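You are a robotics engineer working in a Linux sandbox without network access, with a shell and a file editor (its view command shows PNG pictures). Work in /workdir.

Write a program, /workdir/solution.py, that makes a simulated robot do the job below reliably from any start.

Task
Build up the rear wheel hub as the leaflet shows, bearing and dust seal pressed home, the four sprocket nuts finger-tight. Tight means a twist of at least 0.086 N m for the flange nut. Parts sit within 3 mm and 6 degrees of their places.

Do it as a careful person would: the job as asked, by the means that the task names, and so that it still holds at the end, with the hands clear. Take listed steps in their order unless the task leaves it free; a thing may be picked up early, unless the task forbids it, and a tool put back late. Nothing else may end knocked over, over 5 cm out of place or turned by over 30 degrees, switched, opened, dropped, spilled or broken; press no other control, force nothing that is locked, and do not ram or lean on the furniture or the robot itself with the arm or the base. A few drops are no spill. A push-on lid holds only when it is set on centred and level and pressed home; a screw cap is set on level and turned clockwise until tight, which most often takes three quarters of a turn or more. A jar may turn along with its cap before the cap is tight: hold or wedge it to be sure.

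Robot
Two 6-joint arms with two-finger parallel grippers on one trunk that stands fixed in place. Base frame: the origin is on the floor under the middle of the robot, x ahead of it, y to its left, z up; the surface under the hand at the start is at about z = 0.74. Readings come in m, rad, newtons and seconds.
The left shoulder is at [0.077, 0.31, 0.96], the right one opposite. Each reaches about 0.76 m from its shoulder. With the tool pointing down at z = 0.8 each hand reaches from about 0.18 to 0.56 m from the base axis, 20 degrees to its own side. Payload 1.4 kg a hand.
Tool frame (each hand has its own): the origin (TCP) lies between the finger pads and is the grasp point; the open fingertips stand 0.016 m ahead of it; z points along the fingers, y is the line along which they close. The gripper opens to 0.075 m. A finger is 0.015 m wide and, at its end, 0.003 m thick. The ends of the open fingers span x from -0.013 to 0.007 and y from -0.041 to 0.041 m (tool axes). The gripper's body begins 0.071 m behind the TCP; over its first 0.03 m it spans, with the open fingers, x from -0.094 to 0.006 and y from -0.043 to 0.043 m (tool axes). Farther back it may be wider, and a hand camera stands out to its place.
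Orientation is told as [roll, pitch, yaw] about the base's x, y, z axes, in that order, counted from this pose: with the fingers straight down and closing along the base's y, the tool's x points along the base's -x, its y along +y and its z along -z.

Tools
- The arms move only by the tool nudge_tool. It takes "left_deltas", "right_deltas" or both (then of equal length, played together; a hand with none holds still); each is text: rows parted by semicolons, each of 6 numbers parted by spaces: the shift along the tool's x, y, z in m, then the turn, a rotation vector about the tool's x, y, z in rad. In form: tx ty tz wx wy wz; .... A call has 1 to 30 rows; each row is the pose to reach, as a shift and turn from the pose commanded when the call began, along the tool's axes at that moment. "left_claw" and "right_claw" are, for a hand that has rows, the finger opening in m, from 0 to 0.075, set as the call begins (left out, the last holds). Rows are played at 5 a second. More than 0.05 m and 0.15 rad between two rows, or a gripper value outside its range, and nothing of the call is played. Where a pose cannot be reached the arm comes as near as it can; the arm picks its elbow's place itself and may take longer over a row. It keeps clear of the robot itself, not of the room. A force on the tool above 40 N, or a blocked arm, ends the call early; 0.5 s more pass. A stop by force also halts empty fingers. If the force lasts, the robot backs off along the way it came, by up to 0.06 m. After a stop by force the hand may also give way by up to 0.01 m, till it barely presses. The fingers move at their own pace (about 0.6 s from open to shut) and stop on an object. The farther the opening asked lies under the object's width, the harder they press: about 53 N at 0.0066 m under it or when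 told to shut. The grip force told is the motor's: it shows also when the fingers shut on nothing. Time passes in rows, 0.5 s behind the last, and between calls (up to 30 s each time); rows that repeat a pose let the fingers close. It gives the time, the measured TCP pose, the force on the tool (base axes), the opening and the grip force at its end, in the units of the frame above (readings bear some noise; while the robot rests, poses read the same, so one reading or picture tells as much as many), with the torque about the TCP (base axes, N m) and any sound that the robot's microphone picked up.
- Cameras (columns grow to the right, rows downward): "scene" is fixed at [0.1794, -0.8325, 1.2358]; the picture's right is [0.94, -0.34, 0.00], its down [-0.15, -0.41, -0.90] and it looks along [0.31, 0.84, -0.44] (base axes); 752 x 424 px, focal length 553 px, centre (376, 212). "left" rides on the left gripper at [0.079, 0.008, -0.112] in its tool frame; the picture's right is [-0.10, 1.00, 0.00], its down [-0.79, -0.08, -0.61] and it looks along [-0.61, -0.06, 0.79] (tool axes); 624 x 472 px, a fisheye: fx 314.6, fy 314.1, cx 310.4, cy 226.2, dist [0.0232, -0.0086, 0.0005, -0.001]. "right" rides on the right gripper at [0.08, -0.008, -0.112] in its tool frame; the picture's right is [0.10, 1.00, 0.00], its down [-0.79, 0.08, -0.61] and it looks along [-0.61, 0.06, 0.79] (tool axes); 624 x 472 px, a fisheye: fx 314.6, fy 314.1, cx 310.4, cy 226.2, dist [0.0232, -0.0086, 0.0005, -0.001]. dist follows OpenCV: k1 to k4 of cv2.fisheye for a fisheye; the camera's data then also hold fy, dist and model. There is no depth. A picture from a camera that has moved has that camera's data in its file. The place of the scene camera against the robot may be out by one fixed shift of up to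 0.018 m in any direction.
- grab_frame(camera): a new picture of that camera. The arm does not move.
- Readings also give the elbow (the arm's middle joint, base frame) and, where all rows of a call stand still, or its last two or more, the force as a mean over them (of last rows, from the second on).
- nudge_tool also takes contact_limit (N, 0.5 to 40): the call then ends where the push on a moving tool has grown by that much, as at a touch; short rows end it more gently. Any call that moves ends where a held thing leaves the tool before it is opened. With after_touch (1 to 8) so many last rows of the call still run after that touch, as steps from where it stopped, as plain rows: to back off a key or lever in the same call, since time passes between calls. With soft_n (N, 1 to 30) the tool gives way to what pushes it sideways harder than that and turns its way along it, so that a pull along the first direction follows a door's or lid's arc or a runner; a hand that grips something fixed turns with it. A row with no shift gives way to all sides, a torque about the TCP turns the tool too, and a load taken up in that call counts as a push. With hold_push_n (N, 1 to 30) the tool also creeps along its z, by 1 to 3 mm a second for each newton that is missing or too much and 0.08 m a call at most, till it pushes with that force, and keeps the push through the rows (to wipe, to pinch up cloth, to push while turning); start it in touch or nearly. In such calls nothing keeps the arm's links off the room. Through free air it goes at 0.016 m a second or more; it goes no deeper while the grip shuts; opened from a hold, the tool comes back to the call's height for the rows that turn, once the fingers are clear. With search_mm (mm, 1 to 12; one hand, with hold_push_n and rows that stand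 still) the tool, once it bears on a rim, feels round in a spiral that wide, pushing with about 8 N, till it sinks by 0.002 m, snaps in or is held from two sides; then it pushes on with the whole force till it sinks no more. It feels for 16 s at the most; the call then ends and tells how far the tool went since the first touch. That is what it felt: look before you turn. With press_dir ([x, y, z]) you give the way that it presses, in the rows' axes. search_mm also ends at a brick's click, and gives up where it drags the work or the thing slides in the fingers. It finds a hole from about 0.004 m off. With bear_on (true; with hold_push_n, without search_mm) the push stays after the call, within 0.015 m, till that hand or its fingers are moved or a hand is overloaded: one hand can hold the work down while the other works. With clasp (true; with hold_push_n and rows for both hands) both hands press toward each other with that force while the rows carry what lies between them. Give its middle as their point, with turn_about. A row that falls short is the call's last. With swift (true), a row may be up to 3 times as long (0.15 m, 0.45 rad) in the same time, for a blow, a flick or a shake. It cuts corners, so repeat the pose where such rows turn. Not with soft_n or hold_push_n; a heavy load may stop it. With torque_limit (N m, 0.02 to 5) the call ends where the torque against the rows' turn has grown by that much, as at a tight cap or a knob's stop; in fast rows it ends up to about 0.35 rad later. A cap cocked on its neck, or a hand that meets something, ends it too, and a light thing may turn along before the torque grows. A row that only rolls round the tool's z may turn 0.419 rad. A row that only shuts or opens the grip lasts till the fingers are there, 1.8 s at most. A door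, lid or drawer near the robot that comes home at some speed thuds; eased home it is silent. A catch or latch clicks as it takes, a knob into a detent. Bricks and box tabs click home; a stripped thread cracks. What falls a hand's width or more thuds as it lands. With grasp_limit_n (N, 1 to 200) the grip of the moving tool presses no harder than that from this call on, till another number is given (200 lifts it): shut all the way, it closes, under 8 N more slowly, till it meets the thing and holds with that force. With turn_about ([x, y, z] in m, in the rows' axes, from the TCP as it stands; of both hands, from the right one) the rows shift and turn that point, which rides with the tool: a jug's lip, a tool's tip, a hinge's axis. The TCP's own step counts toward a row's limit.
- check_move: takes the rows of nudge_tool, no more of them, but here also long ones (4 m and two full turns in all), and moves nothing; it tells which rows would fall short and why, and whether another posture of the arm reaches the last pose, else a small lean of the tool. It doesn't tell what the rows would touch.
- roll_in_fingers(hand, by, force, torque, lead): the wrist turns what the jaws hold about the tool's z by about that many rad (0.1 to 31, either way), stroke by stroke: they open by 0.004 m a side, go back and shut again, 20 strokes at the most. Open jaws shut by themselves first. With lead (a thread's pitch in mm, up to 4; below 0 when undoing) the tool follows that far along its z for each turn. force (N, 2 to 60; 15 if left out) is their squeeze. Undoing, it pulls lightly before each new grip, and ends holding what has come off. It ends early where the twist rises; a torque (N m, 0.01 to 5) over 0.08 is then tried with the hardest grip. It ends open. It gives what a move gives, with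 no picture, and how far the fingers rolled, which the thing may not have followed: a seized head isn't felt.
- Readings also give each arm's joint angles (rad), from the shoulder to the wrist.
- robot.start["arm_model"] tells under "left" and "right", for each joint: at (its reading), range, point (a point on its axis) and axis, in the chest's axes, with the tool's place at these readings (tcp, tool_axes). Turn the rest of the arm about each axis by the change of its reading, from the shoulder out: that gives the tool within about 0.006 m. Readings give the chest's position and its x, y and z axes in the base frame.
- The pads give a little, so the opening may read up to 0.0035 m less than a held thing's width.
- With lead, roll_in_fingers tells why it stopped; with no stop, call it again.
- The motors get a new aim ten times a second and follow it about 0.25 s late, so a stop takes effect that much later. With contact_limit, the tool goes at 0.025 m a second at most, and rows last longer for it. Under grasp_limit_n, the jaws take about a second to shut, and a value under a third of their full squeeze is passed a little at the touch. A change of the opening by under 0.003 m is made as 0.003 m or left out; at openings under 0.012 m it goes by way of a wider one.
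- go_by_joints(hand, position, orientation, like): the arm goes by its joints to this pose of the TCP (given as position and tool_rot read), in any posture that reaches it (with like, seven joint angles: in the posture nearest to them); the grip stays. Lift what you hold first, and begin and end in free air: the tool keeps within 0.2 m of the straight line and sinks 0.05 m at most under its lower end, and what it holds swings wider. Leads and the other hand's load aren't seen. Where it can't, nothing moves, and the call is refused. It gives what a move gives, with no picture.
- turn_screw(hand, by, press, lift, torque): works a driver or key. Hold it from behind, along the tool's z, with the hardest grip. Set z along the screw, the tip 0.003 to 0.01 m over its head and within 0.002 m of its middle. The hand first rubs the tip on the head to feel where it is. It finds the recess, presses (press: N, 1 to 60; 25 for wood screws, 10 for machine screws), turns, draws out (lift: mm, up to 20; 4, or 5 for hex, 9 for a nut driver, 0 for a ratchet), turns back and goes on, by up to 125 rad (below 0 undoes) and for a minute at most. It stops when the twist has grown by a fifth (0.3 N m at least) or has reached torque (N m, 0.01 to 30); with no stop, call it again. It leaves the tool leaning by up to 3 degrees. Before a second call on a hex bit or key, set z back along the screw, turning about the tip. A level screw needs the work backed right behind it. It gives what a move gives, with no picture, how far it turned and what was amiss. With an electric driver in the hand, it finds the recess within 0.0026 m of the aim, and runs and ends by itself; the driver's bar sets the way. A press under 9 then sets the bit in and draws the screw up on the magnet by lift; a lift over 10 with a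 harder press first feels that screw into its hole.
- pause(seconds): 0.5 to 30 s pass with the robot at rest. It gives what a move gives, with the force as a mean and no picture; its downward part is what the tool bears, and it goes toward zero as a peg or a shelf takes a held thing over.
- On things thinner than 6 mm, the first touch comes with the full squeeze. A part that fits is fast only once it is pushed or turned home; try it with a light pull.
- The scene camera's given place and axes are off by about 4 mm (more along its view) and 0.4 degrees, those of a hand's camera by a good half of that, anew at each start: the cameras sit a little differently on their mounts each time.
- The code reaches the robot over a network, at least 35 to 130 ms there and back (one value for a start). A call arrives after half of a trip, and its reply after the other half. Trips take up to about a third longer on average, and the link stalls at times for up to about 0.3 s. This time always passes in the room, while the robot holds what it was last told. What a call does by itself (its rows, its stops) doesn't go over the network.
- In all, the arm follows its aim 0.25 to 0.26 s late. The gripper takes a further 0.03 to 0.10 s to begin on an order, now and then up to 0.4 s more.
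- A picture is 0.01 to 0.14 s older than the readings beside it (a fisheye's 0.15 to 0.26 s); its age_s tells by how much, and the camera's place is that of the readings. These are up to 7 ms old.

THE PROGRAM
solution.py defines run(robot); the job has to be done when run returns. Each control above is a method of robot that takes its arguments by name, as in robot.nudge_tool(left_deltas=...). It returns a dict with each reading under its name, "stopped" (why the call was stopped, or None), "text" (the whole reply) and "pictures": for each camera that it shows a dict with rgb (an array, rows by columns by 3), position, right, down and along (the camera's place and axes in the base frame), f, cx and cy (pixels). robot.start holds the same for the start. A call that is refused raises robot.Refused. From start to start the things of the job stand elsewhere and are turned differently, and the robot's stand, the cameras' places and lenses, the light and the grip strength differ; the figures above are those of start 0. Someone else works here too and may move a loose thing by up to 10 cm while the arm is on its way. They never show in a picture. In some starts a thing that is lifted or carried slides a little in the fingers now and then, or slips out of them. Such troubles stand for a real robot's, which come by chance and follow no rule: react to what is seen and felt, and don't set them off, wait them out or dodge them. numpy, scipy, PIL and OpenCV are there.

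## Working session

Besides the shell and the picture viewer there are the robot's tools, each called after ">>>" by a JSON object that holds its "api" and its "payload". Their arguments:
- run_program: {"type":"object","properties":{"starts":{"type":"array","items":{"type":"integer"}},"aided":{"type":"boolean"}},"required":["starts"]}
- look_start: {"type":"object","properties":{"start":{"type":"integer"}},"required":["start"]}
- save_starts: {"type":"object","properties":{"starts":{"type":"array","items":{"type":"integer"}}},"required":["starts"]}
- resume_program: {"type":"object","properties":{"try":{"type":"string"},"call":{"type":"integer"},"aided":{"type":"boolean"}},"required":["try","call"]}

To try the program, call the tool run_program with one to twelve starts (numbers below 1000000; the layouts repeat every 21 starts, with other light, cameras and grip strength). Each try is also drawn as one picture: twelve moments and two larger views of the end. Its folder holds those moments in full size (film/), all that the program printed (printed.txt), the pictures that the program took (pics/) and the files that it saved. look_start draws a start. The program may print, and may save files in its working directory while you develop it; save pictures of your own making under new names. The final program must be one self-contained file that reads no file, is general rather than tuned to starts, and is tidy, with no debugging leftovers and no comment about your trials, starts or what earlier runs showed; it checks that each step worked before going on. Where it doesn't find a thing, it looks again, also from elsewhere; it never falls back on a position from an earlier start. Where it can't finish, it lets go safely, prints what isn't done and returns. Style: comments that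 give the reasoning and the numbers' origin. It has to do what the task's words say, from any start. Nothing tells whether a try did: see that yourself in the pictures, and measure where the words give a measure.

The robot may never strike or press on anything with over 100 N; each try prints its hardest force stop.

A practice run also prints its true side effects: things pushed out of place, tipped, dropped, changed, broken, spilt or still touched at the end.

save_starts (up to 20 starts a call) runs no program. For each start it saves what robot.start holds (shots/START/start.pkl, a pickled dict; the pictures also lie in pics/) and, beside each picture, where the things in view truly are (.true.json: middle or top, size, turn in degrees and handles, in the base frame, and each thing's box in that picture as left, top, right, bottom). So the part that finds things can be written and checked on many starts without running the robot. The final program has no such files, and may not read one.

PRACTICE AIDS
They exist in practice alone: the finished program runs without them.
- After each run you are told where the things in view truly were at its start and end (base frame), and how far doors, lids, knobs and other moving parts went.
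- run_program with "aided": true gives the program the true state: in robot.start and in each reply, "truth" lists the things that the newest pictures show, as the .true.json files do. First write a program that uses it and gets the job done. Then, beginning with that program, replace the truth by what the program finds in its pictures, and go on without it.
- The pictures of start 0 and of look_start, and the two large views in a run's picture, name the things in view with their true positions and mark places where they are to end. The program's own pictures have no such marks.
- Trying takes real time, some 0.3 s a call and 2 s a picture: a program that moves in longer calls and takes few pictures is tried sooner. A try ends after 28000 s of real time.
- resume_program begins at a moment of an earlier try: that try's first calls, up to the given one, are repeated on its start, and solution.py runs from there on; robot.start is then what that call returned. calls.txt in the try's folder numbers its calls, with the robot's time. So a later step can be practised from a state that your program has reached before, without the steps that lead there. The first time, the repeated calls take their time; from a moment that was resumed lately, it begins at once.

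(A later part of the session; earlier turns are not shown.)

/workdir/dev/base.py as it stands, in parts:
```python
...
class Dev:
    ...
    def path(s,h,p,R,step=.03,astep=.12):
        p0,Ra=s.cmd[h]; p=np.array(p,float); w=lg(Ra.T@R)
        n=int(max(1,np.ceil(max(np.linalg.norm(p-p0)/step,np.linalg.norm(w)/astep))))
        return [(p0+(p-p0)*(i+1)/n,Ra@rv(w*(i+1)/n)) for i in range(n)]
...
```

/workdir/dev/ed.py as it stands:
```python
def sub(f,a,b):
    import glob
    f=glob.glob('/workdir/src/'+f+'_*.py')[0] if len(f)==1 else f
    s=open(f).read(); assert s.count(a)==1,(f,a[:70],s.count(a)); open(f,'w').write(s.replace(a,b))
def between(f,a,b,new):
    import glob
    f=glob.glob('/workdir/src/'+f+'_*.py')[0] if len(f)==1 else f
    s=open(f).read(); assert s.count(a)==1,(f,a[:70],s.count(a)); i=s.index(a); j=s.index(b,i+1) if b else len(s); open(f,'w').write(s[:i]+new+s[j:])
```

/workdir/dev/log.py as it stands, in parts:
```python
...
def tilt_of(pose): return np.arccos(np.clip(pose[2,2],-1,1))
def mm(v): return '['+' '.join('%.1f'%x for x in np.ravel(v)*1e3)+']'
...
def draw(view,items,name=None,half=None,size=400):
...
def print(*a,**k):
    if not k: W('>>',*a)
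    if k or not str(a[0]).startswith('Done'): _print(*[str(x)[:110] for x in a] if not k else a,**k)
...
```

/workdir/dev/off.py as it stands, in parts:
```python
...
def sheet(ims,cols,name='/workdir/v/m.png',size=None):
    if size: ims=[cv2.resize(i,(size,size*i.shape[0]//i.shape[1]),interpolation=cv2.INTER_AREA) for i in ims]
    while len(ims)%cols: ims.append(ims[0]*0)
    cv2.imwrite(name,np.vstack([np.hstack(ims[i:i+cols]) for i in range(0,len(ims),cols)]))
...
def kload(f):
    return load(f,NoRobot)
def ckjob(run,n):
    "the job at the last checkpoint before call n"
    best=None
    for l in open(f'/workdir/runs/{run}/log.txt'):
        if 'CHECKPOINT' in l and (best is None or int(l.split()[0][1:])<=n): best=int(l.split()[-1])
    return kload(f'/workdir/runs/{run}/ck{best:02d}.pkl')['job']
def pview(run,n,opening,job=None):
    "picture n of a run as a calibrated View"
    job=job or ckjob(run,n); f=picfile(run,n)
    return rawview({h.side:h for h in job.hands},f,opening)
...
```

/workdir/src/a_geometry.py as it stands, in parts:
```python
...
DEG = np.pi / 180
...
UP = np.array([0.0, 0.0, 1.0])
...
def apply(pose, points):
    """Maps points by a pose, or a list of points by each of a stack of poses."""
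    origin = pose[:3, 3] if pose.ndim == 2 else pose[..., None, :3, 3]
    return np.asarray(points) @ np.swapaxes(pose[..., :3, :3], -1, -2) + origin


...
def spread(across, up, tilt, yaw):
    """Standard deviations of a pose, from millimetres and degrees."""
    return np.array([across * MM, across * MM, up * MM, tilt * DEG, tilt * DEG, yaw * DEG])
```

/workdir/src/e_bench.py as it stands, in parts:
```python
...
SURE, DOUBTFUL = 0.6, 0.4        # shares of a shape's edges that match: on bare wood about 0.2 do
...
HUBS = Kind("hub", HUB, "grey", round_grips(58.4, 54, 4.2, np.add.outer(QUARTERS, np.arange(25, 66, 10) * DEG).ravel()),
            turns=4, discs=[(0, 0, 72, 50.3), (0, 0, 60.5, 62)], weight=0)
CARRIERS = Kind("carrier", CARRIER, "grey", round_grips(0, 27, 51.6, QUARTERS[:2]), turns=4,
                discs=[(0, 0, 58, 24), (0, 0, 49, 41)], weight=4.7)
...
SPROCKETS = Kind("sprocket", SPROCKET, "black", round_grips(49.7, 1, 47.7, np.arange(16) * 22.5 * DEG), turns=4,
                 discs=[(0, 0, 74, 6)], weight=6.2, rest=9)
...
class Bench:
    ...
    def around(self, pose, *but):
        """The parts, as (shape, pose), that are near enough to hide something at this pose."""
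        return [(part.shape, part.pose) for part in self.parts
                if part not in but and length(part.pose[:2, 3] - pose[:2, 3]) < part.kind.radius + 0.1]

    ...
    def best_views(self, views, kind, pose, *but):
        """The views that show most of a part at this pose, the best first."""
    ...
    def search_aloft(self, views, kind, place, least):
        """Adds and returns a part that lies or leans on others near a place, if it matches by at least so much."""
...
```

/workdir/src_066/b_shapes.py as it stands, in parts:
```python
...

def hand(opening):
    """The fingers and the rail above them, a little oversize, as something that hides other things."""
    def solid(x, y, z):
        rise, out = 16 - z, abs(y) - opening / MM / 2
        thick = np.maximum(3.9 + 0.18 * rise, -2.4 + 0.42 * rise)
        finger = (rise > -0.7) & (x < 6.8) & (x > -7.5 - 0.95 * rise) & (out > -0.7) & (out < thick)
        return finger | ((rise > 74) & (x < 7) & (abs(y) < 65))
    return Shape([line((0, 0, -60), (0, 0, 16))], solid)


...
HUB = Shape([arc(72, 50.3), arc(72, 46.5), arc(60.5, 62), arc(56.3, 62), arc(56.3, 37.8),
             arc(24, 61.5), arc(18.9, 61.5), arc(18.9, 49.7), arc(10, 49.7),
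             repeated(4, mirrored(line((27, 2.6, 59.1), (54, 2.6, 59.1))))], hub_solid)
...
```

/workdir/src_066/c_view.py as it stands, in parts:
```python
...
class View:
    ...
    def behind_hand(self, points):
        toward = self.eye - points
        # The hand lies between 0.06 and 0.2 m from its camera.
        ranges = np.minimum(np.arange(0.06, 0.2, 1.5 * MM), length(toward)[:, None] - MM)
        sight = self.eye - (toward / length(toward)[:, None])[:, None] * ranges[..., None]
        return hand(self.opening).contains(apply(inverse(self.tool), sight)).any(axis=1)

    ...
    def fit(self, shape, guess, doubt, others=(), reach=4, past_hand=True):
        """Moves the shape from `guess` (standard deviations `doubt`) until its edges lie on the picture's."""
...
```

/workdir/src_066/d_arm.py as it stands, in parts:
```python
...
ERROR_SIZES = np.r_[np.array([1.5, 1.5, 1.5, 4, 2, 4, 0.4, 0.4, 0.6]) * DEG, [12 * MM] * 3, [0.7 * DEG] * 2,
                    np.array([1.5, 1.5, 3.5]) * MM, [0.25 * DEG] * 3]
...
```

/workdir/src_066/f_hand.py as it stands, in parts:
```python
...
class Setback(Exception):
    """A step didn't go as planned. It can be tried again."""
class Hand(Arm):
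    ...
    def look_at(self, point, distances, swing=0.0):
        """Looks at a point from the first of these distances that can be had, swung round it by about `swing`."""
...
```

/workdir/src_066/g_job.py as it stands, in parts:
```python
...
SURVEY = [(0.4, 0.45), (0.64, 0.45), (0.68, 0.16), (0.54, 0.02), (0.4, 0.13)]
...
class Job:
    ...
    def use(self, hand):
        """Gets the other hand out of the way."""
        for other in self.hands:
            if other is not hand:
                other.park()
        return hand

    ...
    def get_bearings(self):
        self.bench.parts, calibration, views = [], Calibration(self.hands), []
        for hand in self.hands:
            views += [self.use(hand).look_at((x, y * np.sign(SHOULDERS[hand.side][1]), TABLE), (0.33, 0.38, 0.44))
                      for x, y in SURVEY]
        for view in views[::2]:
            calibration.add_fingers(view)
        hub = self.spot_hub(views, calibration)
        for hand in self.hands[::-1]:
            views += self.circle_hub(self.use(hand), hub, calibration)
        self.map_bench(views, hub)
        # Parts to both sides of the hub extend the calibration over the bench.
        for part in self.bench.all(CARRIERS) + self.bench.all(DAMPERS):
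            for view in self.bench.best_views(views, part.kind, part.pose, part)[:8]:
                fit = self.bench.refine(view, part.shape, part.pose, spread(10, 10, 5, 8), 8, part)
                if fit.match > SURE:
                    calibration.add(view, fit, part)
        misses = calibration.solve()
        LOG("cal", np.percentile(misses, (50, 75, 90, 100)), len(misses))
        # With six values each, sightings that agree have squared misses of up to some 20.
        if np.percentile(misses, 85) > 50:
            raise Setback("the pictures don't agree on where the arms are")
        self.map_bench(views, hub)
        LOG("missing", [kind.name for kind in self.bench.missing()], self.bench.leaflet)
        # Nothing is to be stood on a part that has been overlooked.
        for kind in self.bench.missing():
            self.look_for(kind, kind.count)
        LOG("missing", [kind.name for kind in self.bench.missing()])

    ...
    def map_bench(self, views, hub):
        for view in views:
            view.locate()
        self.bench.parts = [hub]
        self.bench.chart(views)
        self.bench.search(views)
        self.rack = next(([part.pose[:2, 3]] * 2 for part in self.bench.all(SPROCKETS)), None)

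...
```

View /workdir/v/m.png

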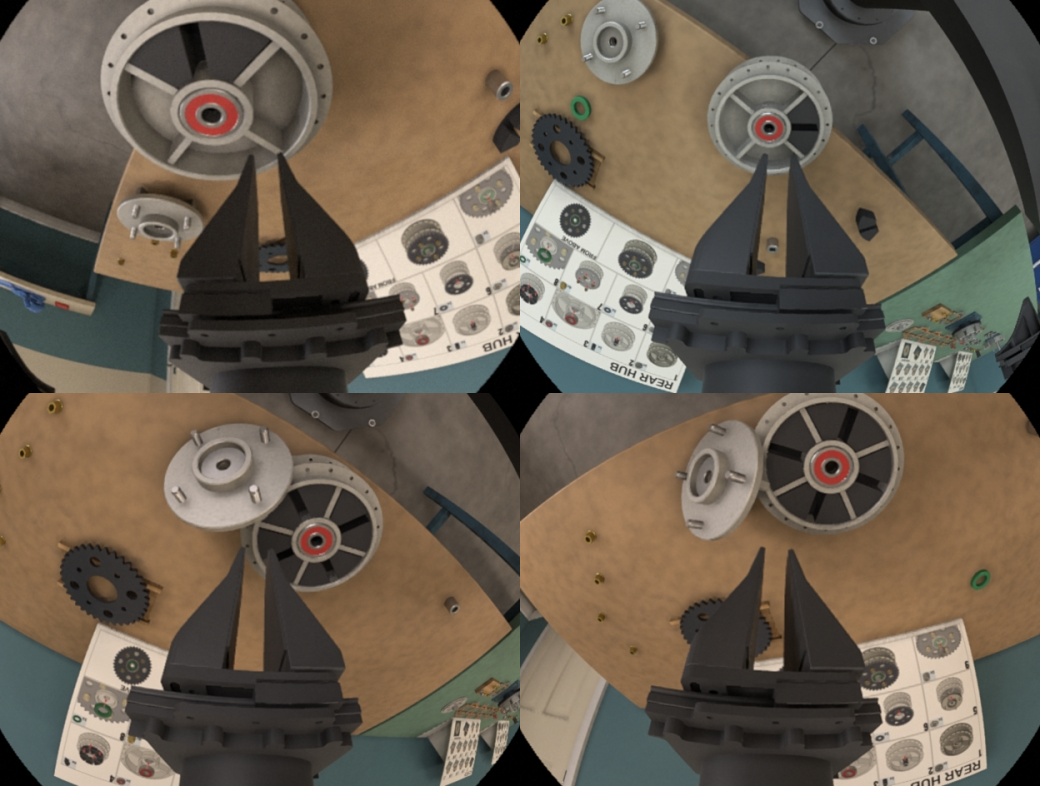

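```bash
cd /workdir; sed -n '1,/CHECKPOINT 2/p' runs/067_start237/log.txt | cut -c1-150 | head -60; grep -H " cal " runs/06[0467]_*/log.txt | sed 's/runs.//; s/.log.txt:#[0-9]* t[0-9]* cal//' | sort -t'[' -k2 | awk '{printf "%s; ",$0}' | cut -c1-3000
```

```text
#27 t43 circle right 0.7974 [-15.2 -9.9 -16.8 -1.6 3.7 1.5]
#29 t47 circle right 0.7847 [-2.8 0.0 -0.9 -0.7 0.7 0.5]
#31 t52 circle right 0.7699 [-0.5 0.9 0.9 -0.1 -0.0 0.1]
#33 t56 circle right 0.7982 [-1.6 0.5 0.5 -0.0 0.1 -0.0]
#35 t60 circle right 0.3454 [18.3 3.0 21.9 0.2 -4.2 17.0]
#37 t64 circle right 0.4138 [61.4 39.0 16.0 2.8 -9.7 3.4]
#39 t68 circle right 0.2791 [42.8 41.4 11.4 4.8 -11.2 43.7]
#41 t72 circle right 0.4004 [40.8 43.3 11.6 4.2 -5.1 -0.7]
#45 t84 circle left 0.3918 [68.4 44.0 23.8 2.1 -11.0 26.5]
#47 t88 circle left 0.6526 [61.4 41.8 3.1 0.6 0.2 2.1]
#49 t92 circle left 0.7609 [46.7 18.4 -8.8 -2.0 2.1 2.1]
#51 t96 circle left 0.7579 [-4.4 12.1 -32.4 1.3 5.3 0.6]
#53 t100 circle left 0.6983 [37.7 2.1 8.1 -3.7 -1.0 1.2]
#55 t104 circle left 0.7855 [18.4 6.6 -3.8 -1.3 0.7 -0.1]
#57 t108 circle left 0.7314 [7.1 1.5 0.4 -0.7 0.5 -0.4]
#59 t112 circle left 0.759 [2.2 0.8 8.6 -0.9 -0.9 -0.1]
#59 t112 cal [    2.967    11.737    28.391 10325.63 ] 41
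#59 t112 missing ['damper', 'bearing', 'seal', 'tube', 'collar'] (np.float64(-0.3425000000000076), np.float64(0.06249999999998379), array([0.036, 0.79
#63 t146 sight carrier m 0.21 moved [0.0 0.0 0.3 -0.3 0.1 0.0] z 0.3
#63 t146 sight nut m 0.12 moved [0.0 0.0 0.3 0.0 0.0 -0.0] z 0.3
#63 t146 patch carrier [452.5 -282.5] s 0.71 m 0.79
#63 t146 patch damper [492.5 -12.5] s 0.44 m 0.00
#63 t146 patch damper [347.5 -597.5] s 0.44 m 0.24
#63 t146 patch damper [350.0 -172.5] s 0.43 m 0.25
#63 t146 patch damper [345.0 -430.0] s 0.38 m 0.29
#63 t146 patch damper [337.5 -210.0] s 0.37 m 0.17
#63 t146 patch damper [347.5 -372.5] s 0.36 m 0.18
#63 t146 patch bearing [450.0 -165.0] s 0.39 m 0.73
#63 t146 patch tube [407.5 -102.5] s 0.65 m 0.83
#63 t146 patch collar [507.5 -5.0] s 0.61 m 0.00
#63 t146 patch collar [487.5 -35.0] s 0.55 m 0.56
#63 t146 patch collar [365.0 -110.0] s 0.55 m 0.24
#63 t146 patch collar [362.5 -145.0] s 0.50 m 0.28
#63 t146 patch collar [357.5 -485.0] s 0.46 m 0.27
#63 t146 patch collar [357.5 -457.5] s 0.45 m 0.21
#63 t146 patch collar [357.5 -512.5] s 0.45 m 0.40
#63 t146 patch collar [482.5 -15.0] s 0.45 m 0.00
#63 t146 patch collar [355.0 -620.0] s 0.43 m 0.22
#63 t146 patch collar [362.5 -237.5] s 0.42 m 0.21
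#63 t146 patch collar [357.5 -587.5] s 0.42 m 0.25
#63 t146 patch collar [360.0 -362.5] s 0.41 m 0.15
#63 t146 patch collar [362.5 -215.0] s 0.41 m 0.18
#63 t146 patch collar [357.5 -435.0] s 0.40 m 0.18
#63 t146 patch collar [357.5 -412.5] s 0.40 m 0.24
#63 t146 patch collar [360.0 -340.0] s 0.40 m 0.19
#63 t146 patch collar [360.0 -317.5] s 0.40 m 0.16
#63 t146 patch collar [360.0 -295.0] s 0.40 m 0.17
#63 t146 patch collar [362.5 -192.5] s 0.40 m 0.20
#63 t146 patch collar [362.5 -170.0] s 0.40 m 0.20
#63 t146 find damper [ 0.355 -0.398] ['damper', 'seal', 'collar', 'nut']
#65 t153 sight damper m 0.11 moved [0.0 0.0 -1.1 0.1 0.2 -0.0] z -1.1
#65 t153 identify damper [490.0 -2.5] -> 0 [181. 138. -84. -90. -32. -31.] [0.85, 0.82, 0.28, 0.26, 0.34, 0.34] TRUE ('[-40.0 -2.5 0.0]', 0, 'h22')
#65 t153 patch damper [490.0 -2.5] s 0.69 m 0.85
#65 t153 identify damper [475.0 200.0] -> 0 [112.  88. -26. -10. -12. -15.] [0.81, 0.82, 0.36, 0.42, 0.39, 0.37] TRUE ('[-47.0 -9.0 0.0]', 0, 'h22')
#65 t153 patch damper [475.0 200.0] s 0.63 m 0.81
#65 t153 identify damper [372.5 147.5] -> 3 [-37. -27. -11.   1.  -3.  -9.] [0.29, 0.3, 0.43, 0.48, 0.46, 0.45] TRUE ('[55.5 43.5 0.0]', 0, 'h22')
#65 t153 patch damper [372.5 147.5] s 0.45 m 0.48
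#65 t153 patch damper [347.5 -597.5] s 0.44 m 0.43
#65 t153 patch damper [350.0 -172.5] s 0.43 m 0.40
#65 t153 patch damper [375.0 205.0] s 0.43 m 0.27
067_start237 [    2.967    11.737    28.391 10325.63 ] 41; 064_start170 [ 3.019  4.848  6.854 14.467] 78; 067_start234 [ 3.173  6.419  8.794 13.657] 77; 066_start220 [ 3.482  5.332  7.626 19.649] 75; 060_start159 [ 3.492  5.413  8.313 17.17 ] 78; 067_start233 [ 3.499  5.417  6.978 11.9  ] 78; 066_start222 [ 3.549  5.912  8.809 17.695] 78; 064_start184 [ 3.569  7.201 11.7   22.395] 78; 060_start157 [ 3.768  7.197 10.516 21.585] 76; 066_start213 [ 3.768  7.252 11.741 16.023] 77; 066_start217 [ 3.779  6.662  9.537 17.195] 78; 064_start171 [ 3.794  8.564 11.94  30.017] 76; 064_start189 [ 3.824  5.401  8.323 25.679] 78; 064_start169 [ 3.935  6.83   9.572 16.529] 77; 067_start245 [ 4.034  6.992 10.814 22.221] 78; 064_start174 [ 4.04   7.868 12.28  25.993] 77; 067_start247 [ 4.104  7.241 13.325 21.267] 78; 064_start182 [ 4.118  6.705  8.553 19.279] 78; 064_start178 [ 4.15   7.363  9.495 19.533] 75; 060_start158 [ 4.221  7.31  10.13  24.412] 78; 066_start219 [ 4.241  6.234  9.85  17.298] 77; 060_start154 [ 4.244  7.365 10.529 19.417] 78; 060_start156 [ 4.259  6.935  9.712 17.625] 78; 067_start249 [ 4.28   7.418 10.233 15.21 ] 77; 066_start225 [ 4.291  7.548 10.304 21.86 ] 78; 067_start231 [ 4.331  6.53   9.774 22.747] 78; 066_start221 [ 4.349  8.286 10.065 21.955] 78; 067_start232 [ 4.393  6.401  7.59  16.001] 78; 060_start151 [ 4.442  8.629 10.263 14.828] 78; 066_start215 [ 4.444  7.212 10.593 18.999] 78; 060_start152 [ 4.487  6.724 10.777 16.18 ] 78; 066_start214 [ 4.533  9.324 12.947 18.916] 78; 067_start241 [ 4.543  6.944  9.826 19.928] 75; 066_start218 [ 4.65   7.433 11.938 16.351] 78; 060_start149 [ 4.66   6.524  9.417 37.428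] 78; 066_start227 [ 4.678  7.887 12.301 18.266] 78; 060_start155 [ 4.76   8.207 10.855 15.305] 78; 064_start186 [ 4.771  8.479 11.957 18.113] 77; 067_start244 [ 4.802  7.105  8.844 20.992] 77; 064_start181 [ 4.853  8.012 10.529 17.426] 77; 066_start228 [ 4.977  9.27  11.978 17.501] 78; 060_start164 [ 5.148  9.826 17.123 26.527] 78; 064_start176 [ 5.15   8.203 10.938 18.36 ] 78; 067_start250 [ 5.812  8.003 13.169 28.151] 77; 067_start236 [ 5.852  8.173 11.408 24.547] 78; 060_start162 [ 6.074  9.204 13.777 35.246] 78; 060_start145 [ 6.376 10.204 15.818 31.571] 76; 064_start187 [ 6.413  9.74  13.487 27.605] 77; 
```

```bash
cd /workdir; cat > /tmp/c6.py <<'E'
exec(open('/workdir/dev/off.py').read())
for d in sorted(glob.glob('/workdir/runs/06[67]_*')):
    run=os.path.basename(d); job=kload(d+'/ck01.pkl')['job']; hub=job.base
    calls=[int(l.split()[0]) for l in open(d+'/calls.txt') if 'grab_frame' in l][:10]
    views=[pview(run,n,.013,job) for n in calls]; out=[]
    for hand in job.hands:
        early=job.bench.best_views([v for v in views if v.arm is hand],HUBS,hub.pose,hub)
        fs=[v.fit(HUB,hub.pose,spread(2,2,1,1),job.bench.around(hub.pose,hub)) for v in early]
        out.append(' '.join('%.2f'%f.match for f in fs))
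    print(run[9:],out,end='; ')
E
python /tmp/c6.py; echo; python - <<'E'
import glob,re
for f in sorted(glob.glob('/workdir/runs/0[456]*/log.txt')):
    g=None
    for l in open(f):
        m=re.match(r'#(\d+) t(\d+) grip ',l)
        if m: g=int(m[1]),int(m[2])
        m=re.match(r'#(\d+) t(\d+) >> Setback: the (\w+) slipped',l)
        if m and g: print('%s %s +%d/%ds'%(f[14:17]+'_'+f.split('start')[1].split('/')[0],m[3],int(m[1])-g[0],int(m[2])-g[1]),end='; ')
E
```

```text
040_12 bearing +5/7s; 040_12 bearing +1/1s; 040_13 damper +1/3s; 040_3 sprocket +1/5s; 040_6 sprocket +1/4s; 041_24 sprocket +1/3s; 041_34 sprocket +1/4s; 045_42 collar +1/3s; 045_48 damper +1/3s; 045_58 collar +1/2s; 045_60 bearing +1/2s; 045_87 sprocket +1/4s; 045_87 sprocket +1/4s; 053_108 sprocket +1/2s; 053_108 sprocket +1/3s; 053_68 damper +1/2s; 053_70 seal +1/3s; 053_73 damper +1/2s; 053_76 sprocket +1/3s; 056_126 damper +2/6s; 056_126 damper +2/5s; 056_129 sprocket +1/2s; 056_132 tube +1/1s; 056_134 sprocket +2/5s; 056_139 sprocket +1/4s; 056_142 damper +5/11s; 060_149 sprocket +2/5s; 060_152 sprocket +1/3s; 060_152 sprocket +1/3s; 060_155 damper +2/6s; 060_158 damper +2/3s; 060_158 collar +1/2s; 060_164 carrier +2/4s; 061_154 sprocket +3/8s; 061_159 bearing +3/6s; 061_159 damper +3/7s; 061_159 carrier +3/8s; 062_145 tube +3/6s; 062_154 sprocket +3/8s; 062_154 nut +3/8s; 062_154 seal +3/6s; 062_154 collar +3/7s; 062_156 sprocket +3/7s; 062_157 tube +3/6s; 062_159 bearing +3/5s; 062_162 sprocket +3/6s; 062_162 nut +3/7s; 062_162 seal +3/7s; 062_162 collar +3/5s; 062_164 sprocket +3/7s; 064_171 carrier +1/1s; 064_174 tube +1/2s; 064_176 bearing +1/1s; 064_178 bearing +1/1s; 064_181 sprocket +2/9s; 064_189 sprocket +2/6s; 064_189 sprocket +1/3s; 066_222 sprocket +1/2s; 066_222 collar +1/2s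; 066_225 bearing +1/2s; 067_236 sprocket +1/3s; 067_236 sprocket +1/3s; 067_247 damper +2/6s; 067_247 damper +1/2s; 067_249 carrier +2/5s; Traceback (most recent call last):
  File "/tmp/c6.py", line 7, in <module>
    early=job.bench.best_views([v for v in views if v.arm is hand],HUBS,hub.pose,hub)
  File "<string>", line 962, in best_views
  File "<string>", line 421, in seen_edges
  File "<string>", line 413, in behind_hand
TypeError: 'Hand' object is not callable
```

```bash
cd /workdir; python - <<'E'
exec(open('dev/ed.py').read())
sub('b','def hand(opening):','def gripper(opening):')
sub('c','return hand(self.opening)','return gripper(self.opening)')
E
grep -n "[^_.a-z]hand(" dev/*.py src/*.py | head -3; python /tmp/c6.py; cat dev/aloft.py
```

```text
213 ['0.80 0.77 0.69', '0.82']; 214 ['0.71', '0.77 0.51']; 215 ['0.81 0.79', '0.83 0.80']; 217 ['0.81', '0.78']; 218 ['0.81', '0.81 0.80']; 219 ['0.79', '0.75 0.79']; 220 ['0.80 0.82', '0.78 0.82 0.59']; 221 ['0.77', '0.79']; 222 ['0.80', '0.80 0.81 0.80']; 225 ['0.76', '0.76']; 227 ['0.81 0.77', '0.74 0.74']; 228 ['0.79 0.74', '0.81 0.74']; 231 ['0.79', '0.79 0.74']; 232 ['0.78 0.79', '0.79 0.87']; 233 ['0.85 0.82', '0.84 0.80']; 234 ['0.83 0.83 0.83', '0.80']; 236 ['0.78 0.76', '0.84 0.81']; 237 ['0.29', '0.77 0.80 0.77']; 241 ['0.78 0.81', '0.75 0.77 0.57']; 244 ['0.83 0.81', '0.79']; 245 ['0.81 0.81', '0.80']; 247 ['0.79', '0.81 0.79']; 249 ['0.82 0.74', '0.82 0.76']; 250 ['0.82 0.81', '0.83 0.81']; exec(open('/workdir/dev/off.py').read())
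def LOG(tag,*a):
    if tag=='aloft':
        part,score,ms,views=a; OUT.append('%d s%.2f %s %s t%.0f'%(part.kind.sort.postures.index(part.kind),score,np.round(ms,2),mm(part.pose[:3,3]),tilt_of(part.pose)/DEG))
for a in sys.argv[1:]:
    run,n,*ks=a.split(':'); os_=[kload('/workdir/runs/%s/k/%04d_aloft%d.pkl'%(run,int(n),i)) for i in (0,1)]
    for K in [eval(k) for k in ks] or [os_[0]['sort']]:
        b=kload('/workdir/runs/%s/k/%04d_aloft0.pkl'%(run,int(n)))['bench']; OUT=[]; t=time.time(); p=b.search_aloft([o['view'] for o in os_],K,os_[0].get('place',np.array([.38,-.04])),.64)
        print(a.split(':')[:2],K.name,bool(p),'%.0fs'%(time.time()-t),len(OUT),OUT[-1:] if p else sorted(OUT,key=lambda s:s.split('[')[1])[-2:])
```

```bash
cd /workdir; python - <<'E'
exec(open('dev/ed.py').read())
sub('g','''            views += [self.use(hand).look_at((x, y * np.sign''','''            hand.errors = np.zeros(len(ERROR_SIZES))
            views += [self.use(hand).look_at((x, y * np.sign''')
sub('g','''        if np.percentile(misses, 85) > 50:
            raise Setback("the pictures don't agree on where the arms are")
        self.map_bench(views, hub)
''','''        if np.percentile(misses, 95) > 50:
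            raise Setback("the pictures don't agree on where the arms are")
        self.map_bench(views, hub)
        # If someone has moved the hub meanwhile, an arm's first views don't show it where its last ones do.
        for first in views[:len(SURVEY)], views[len(SURVEY):2 * len(SURVEY)]:
            for view in self.bench.best_views(first, HUBS, hub.pose, hub)[:1]:
                if view.fit(HUB, hub.pose, spread(2, 2, 1, 1), self.bench.around(hub.pose, hub)).match < SURE - 0.05:
                    raise Setback("the hub has moved while the arms were calibrated on it")
''')
E
ls runs/*/k/*aloft0.pkl | tr '\n' ' '; grep -n "slipped" -A6 runs/056_start134/log.txt | cut -c1-120 | head -12;  grep -n "slipped" -A5 runs/060_start149/log.txt | cut -c1-120 | head -8; grep -h "aloft" runs/062_start1{56,64}/log.txt | head -3 | cut -c1-150
```

```text
runs/061_start154/k/0132_aloft0.pkl runs/061_start154/k/0201_aloft0.pkl runs/061_start154/k/0229_aloft0.pkl runs/061_start154/k/0256_aloft0.pkl runs/061_start154/k/0284_aloft0.pkl runs/061_start154/k/0312_aloft0.pkl runs/061_start154/k/0339_aloft0.pkl runs/061_start159/k/0205_aloft0.pkl runs/061_start159/k/0347_aloft0.pkl runs/061_start159/k/0435_aloft0.pkl runs/061_start159/k/0479_aloft0.pkl runs/061_start159/k/0505_aloft0.pkl runs/061_start159/k/0531_aloft0.pkl runs/061_start159/k/0557_aloft0.pkl runs/061_start159/k/0582_aloft0.pkl runs/061_start159/k/0608_aloft0.pkl runs/062_start145/k/0104_aloft0.pkl runs/062_start145/k/0151_aloft0.pkl runs/062_start145/k/0180_aloft0.pkl runs/062_start154/k/0128_aloft0.pkl runs/062_start154/k/0214_aloft0.pkl runs/062_start154/k/0331_aloft0.pkl runs/062_start154/k/0422_aloft0.pkl runs/062_start156/k/0172_aloft0.pkl runs/062_start156/k/0193_aloft0.pkl runs/062_start156/k/0232_aloft0.pkl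 runs/062_start156/k/0256_aloft0.pkl runs/062_start156/k/0280_aloft0.pkl runs/062_start156/k/0304_aloft0.pkl runs/062_start157/k/0141_aloft0.pkl runs/062_start159/k/0209_aloft0.pkl runs/062_start159/k/0253_aloft0.pkl runs/062_start159/k/0278_aloft0.pkl runs/062_start159/k/0303_aloft0.pkl runs/062_start159/k/0328_aloft0.pkl runs/062_start162/k/0130_aloft0.pkl runs/062_start162/k/0219_aloft0.pkl runs/062_start162/k/0306_aloft0.pkl runs/062_start162/k/0352_aloft0.pkl runs/062_start162/k/0382_aloft0.pkl runs/062_start162/k/0412_aloft0.pkl runs/062_start162/k/0514_aloft0.pkl runs/062_start164/k/0169_aloft0.pkl runs/062_start164/k/0217_aloft0.pkl runs/062_start164/k/0245_aloft0.pkl runs/062_start164/k/0273_aloft0.pkl runs/062_start164/k/0300_aloft0.pkl 162:#450 t781 >> Setback: the sprocket slipped out of the fingers
163-#454 t787 patch sprocket [500.0 -77.5] s 0.36 m 0.30
164-#454 t787 find sprocket [ 0.45 -0.05] ['sprocket']
165-#456 t790 patch sprocket [492.5 -75.0] s 0.43 m 0.30
166-#456 t790 find sprocket [ 0.5   -0.078] ['sprocket']
167-#458 t795 patch sprocket [495.0 -75.0] s 0.43 m 0.31
168-#458 t795 find sprocket [ 0.4  -0.12] ['sprocket']
248:#616 t1025 >> Setback: the sprocket slipped out of the fingers
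249-#622 t1032 find sprocket [ 0.419 -0.089] ['sprocket']
250-#625 t1040 find sprocket [0.4  0.04] ['sprocket']
251-#628 t1050 find sprocket [ 0.55 -0.12] ['sprocket']
252-#631 t1060 find sprocket [0.55 0.04] ['sprocket']
253-#635 t1069 find sprocket [ 0.4  -0.28] ['sprocket']
#172 t320 aloft sprocket 0 s 0.46 [0.8  0.89] [423.3 -93.3 797.6] tilt 41 TRUE ('[-5.3 -1.7 -59.6]', 41, 'h125')
#169 t329 aloft sprocket 0 s 0.55 [0.23 0.32] [401.6 -75.7 809.9] tilt 28 TRUE ('[7.4 -10.3 -78.9]', 41, 'h139')
#169 t329 aloft sprocket 0 s 0.46 [0.24 0.31] [401.2 -77.9 808.7] tilt 31 TRUE ('[7.8 -8.1 -77.7]', 41, 'h139')
```

```bash
cd /workdir; cat > dev/lean.py <<'E'
exec(open('/workdir/dev/off.py').read())
def LOG(tag,*a):
    if tag=='aloft':
        part,score,ms,views=a; OUT.append('s%.2f %s %s t%.0f'%(score,np.round(ms,2),mm(apply(part.pose,part.shape.height/2*UP)),tilt_of(part.pose)/DEG))
def case(run,calls,K,place):
    job=ckjob(run,calls[0]); b=job.bench; b.parts=[p for p in b.parts if p.kind is not K]
    for h in job.hands: h.bench=b
    return job,b,[pview(run,n,.013,job) for n in calls],K,np.array(place)
def kcase(run,n):
    o=[kload('/workdir/runs/%s/k/%04d_aloft%d.pkl'%(run,n,i)) for i in (0,1)]
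    return None,o[0]['bench'],[x['view'] for x in o],o[0]['sort'],o[0].get('place',np.array([.38,-.04]))
CASES=[lambda:case('067_start249',(445,447),CARRIERS,(.395,-.143)),lambda:case('056_start134',(454,458),SPROCKETS,(.45,-.05)),lambda:case('060_start149',(622,625),SPROCKETS,(.419,-.089)),lambda:kcase('062_start156',172),lambda:kcase('062_start164',169),lambda:kcase('062_start164',217)]
if __name__=='__main__' and len(sys.argv)>1:
    ims=[]
    for i in map(int,sys.argv[1:]):
        job,b,views,K,place=CASES[i](); OUT=[]; t=time.time(); p=b.search_aloft(views,K,place,.64)
        print(i,K.name,bool(p),'%.0fs'%(time.time()-t),len(OUT),OUT[-1:] if p else OUT[:3])
        ims.append(draw(views[0],[(p.shape,p.pose)]) if p else cv2.resize(views[0].rgb[...,::-1],(400,400)))
    sheet(ims,3,size=330)
E
python dev/lean.py 0 1 2 3 4 5
```

```text
0 carrier False 43s 7 ['s0.59 [0.28 0.25] [356.0 -182.5 774.1] t32', 's0.58 [0.28 0.25] [356.0 -182.5 774.1] t32', 's0.49 [0.32 0.25] [356.0 -182.3 773.7] t32']
1 sprocket True 3s 1 ['s0.36 [0.91 0.91] [496.0 -72.0 774.4] t25']
2 sprocket True 5s 1 ['s0.41 [0.81 0.81] [421.2 -99.9 829.0] t0']
3 sprocket True 5s 1 ['s0.46 [0.8  0.89] [425.0 -94.3 799.8] t41']
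4 sprocket False 35s 8 ['s0.55 [0.23 0.32] [402.4 -76.9 812.5] t28', 's0.46 [0.24 0.31] [401.9 -79.3 811.3] t31', 's0.44 [0.23 0.3 ] [397.5 -81.9 811.0] t26']
5 sprocket False 21s 8 ['s0.48 [0.21 0.31] [397.1 -73.8 815.5] t24', 's0.43 [0.23 0.35] [395.3 -68.9 817.3] t16', 's0.41 [0.28 0.37] [404.9 -78.0 807.8] t31']
```

View /workdir/v/m.png

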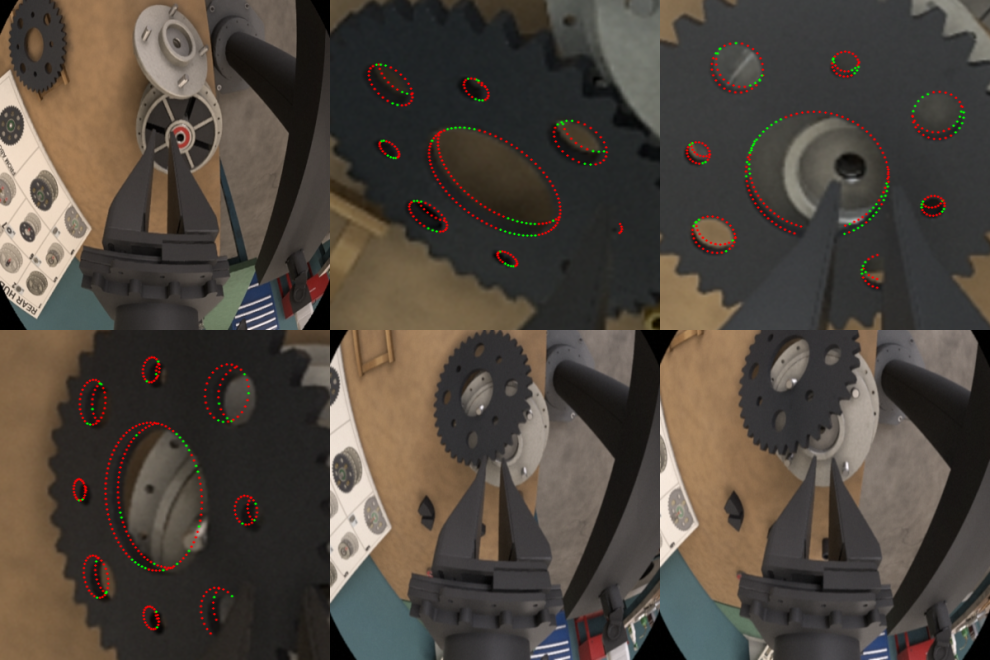

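```bash
cd /workdir && wc -l src/* && cat dev/lean.py && grep -n "def " src/e_bench.py
```

```text
   111 src/a_geometry.py
   177 src/b_shapes.py
   205 src/c_view.py
   214 src/d_arm.py
   461 src/e_bench.py
   372 src/f_hand.py
   788 src/g_job.py
  2328 total
exec(open('/workdir/dev/off.py').read())
def LOG(tag,*a):
    if tag=='aloft':
        part,score,ms,views=a; OUT.append('s%.2f %s %s t%.0f'%(score,np.round(ms,2),mm(apply(part.pose,part.shape.height/2*UP)),tilt_of(part.pose)/DEG))
def case(run,calls,K,place):
    job=ckjob(run,calls[0]); b=job.bench; b.parts=[p for p in b.parts if p.kind is not K]
    for h in job.hands: h.bench=b
    return job,b,[pview(run,n,.013,job) for n in calls],K,np.array(place)
def kcase(run,n):
    o=[kload('/workdir/runs/%s/k/%04d_aloft%d.pkl'%(run,n,i)) for i in (0,1)]
    return None,o[0]['bench'],[x['view'] for x in o],o[0]['sort'],o[0].get('place',np.array([.38,-.04]))
CASES=[lambda:case('067_start249',(445,447),CARRIERS,(.395,-.143)),lambda:case('056_start134',(454,458),SPROCKETS,(.45,-.05)),lambda:case('060_start149',(622,625),SPROCKETS,(.419,-.089)),lambda:kcase('062_start156',172),lambda:kcase('062_start164',169),lambda:kcase('062_start164',217)]
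if __name__=='__main__' and len(sys.argv)>1:
    ims=[]
    for i in map(int,sys.argv[1:]):
        job,b,views,K,place=CASES[i](); OUT=[]; t=time.time(); p=b.search_aloft(views,K,place,.64)
        print(i,K.name,bool(p),'%.0fs'%(time.time()-t),len(OUT),OUT[-1:] if p else OUT[:3])
        ims.append(draw(views[0],[(p.shape,p.pose)]) if p else cv2.resize(views[0].rgb[...,::-1],(400,400)))
    sheet(ims,3,size=330)
13:def round_grips(radius, z, width, angles, at=0):
26:    def __init__(self, name, shape, colour, grips, count=1, turns=0, discs=None, rough=(), weight=0.3,
38:    def may_fall(self, rotation, turns, discs, grips, flips, sure=SURE):
50:    def yaws(self):
54:    def likenesses(self):
58:    def askew(self, pose):
62:    def doubt(self, pose, across):
66:    def settled(self, pose, relief):
80:    def grasps(self, leans, rough):
154:    def __init__(self, kind, pose):
159:    def discs(self):
171:def disc(radius):
175:def lookup(chart, points):
180:def largest_patch(mask):
189:def stencil(kind, yaw):
200:    def __init__(self):
210:    def all(self, kind):
213:    def missing(self):
216:    def hear(self, sound):
223:    def unite(self, carrier):
230:    def around(self, pose, *but):
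235:    def votes(self, views, colour, z, farthest, *but):
250:    def best_views(self, views, kind, pose, *but):
262:    def refine(self, view, shape, guess, doubt, pixels, *but, yaws=(0,), reach=5):
274:    def patches(self, views, kind, height=0.0):
292:    def identify(self, views, kinds, guess, *but):
314:    def search(self, views):
333:    def search_aloft(self, views, kind, place, least):
335:        def new(pose):
359:    def resight(self, view, part, pixels):
374:    def rectify(self, view, part):
384:    def lose(self, part):
389:    def review(self, view, *but):
397:    def discs(self, *but):
400:    def gaps(self, places, *but):
405:    def obstacles(self, *but):
413:    def relief(self, *but):
423:    def chart(self, views):
444:    def off_leaflet(self, points):
451:    def clearance(self, points, *but):
459:    def skyline(self):
```

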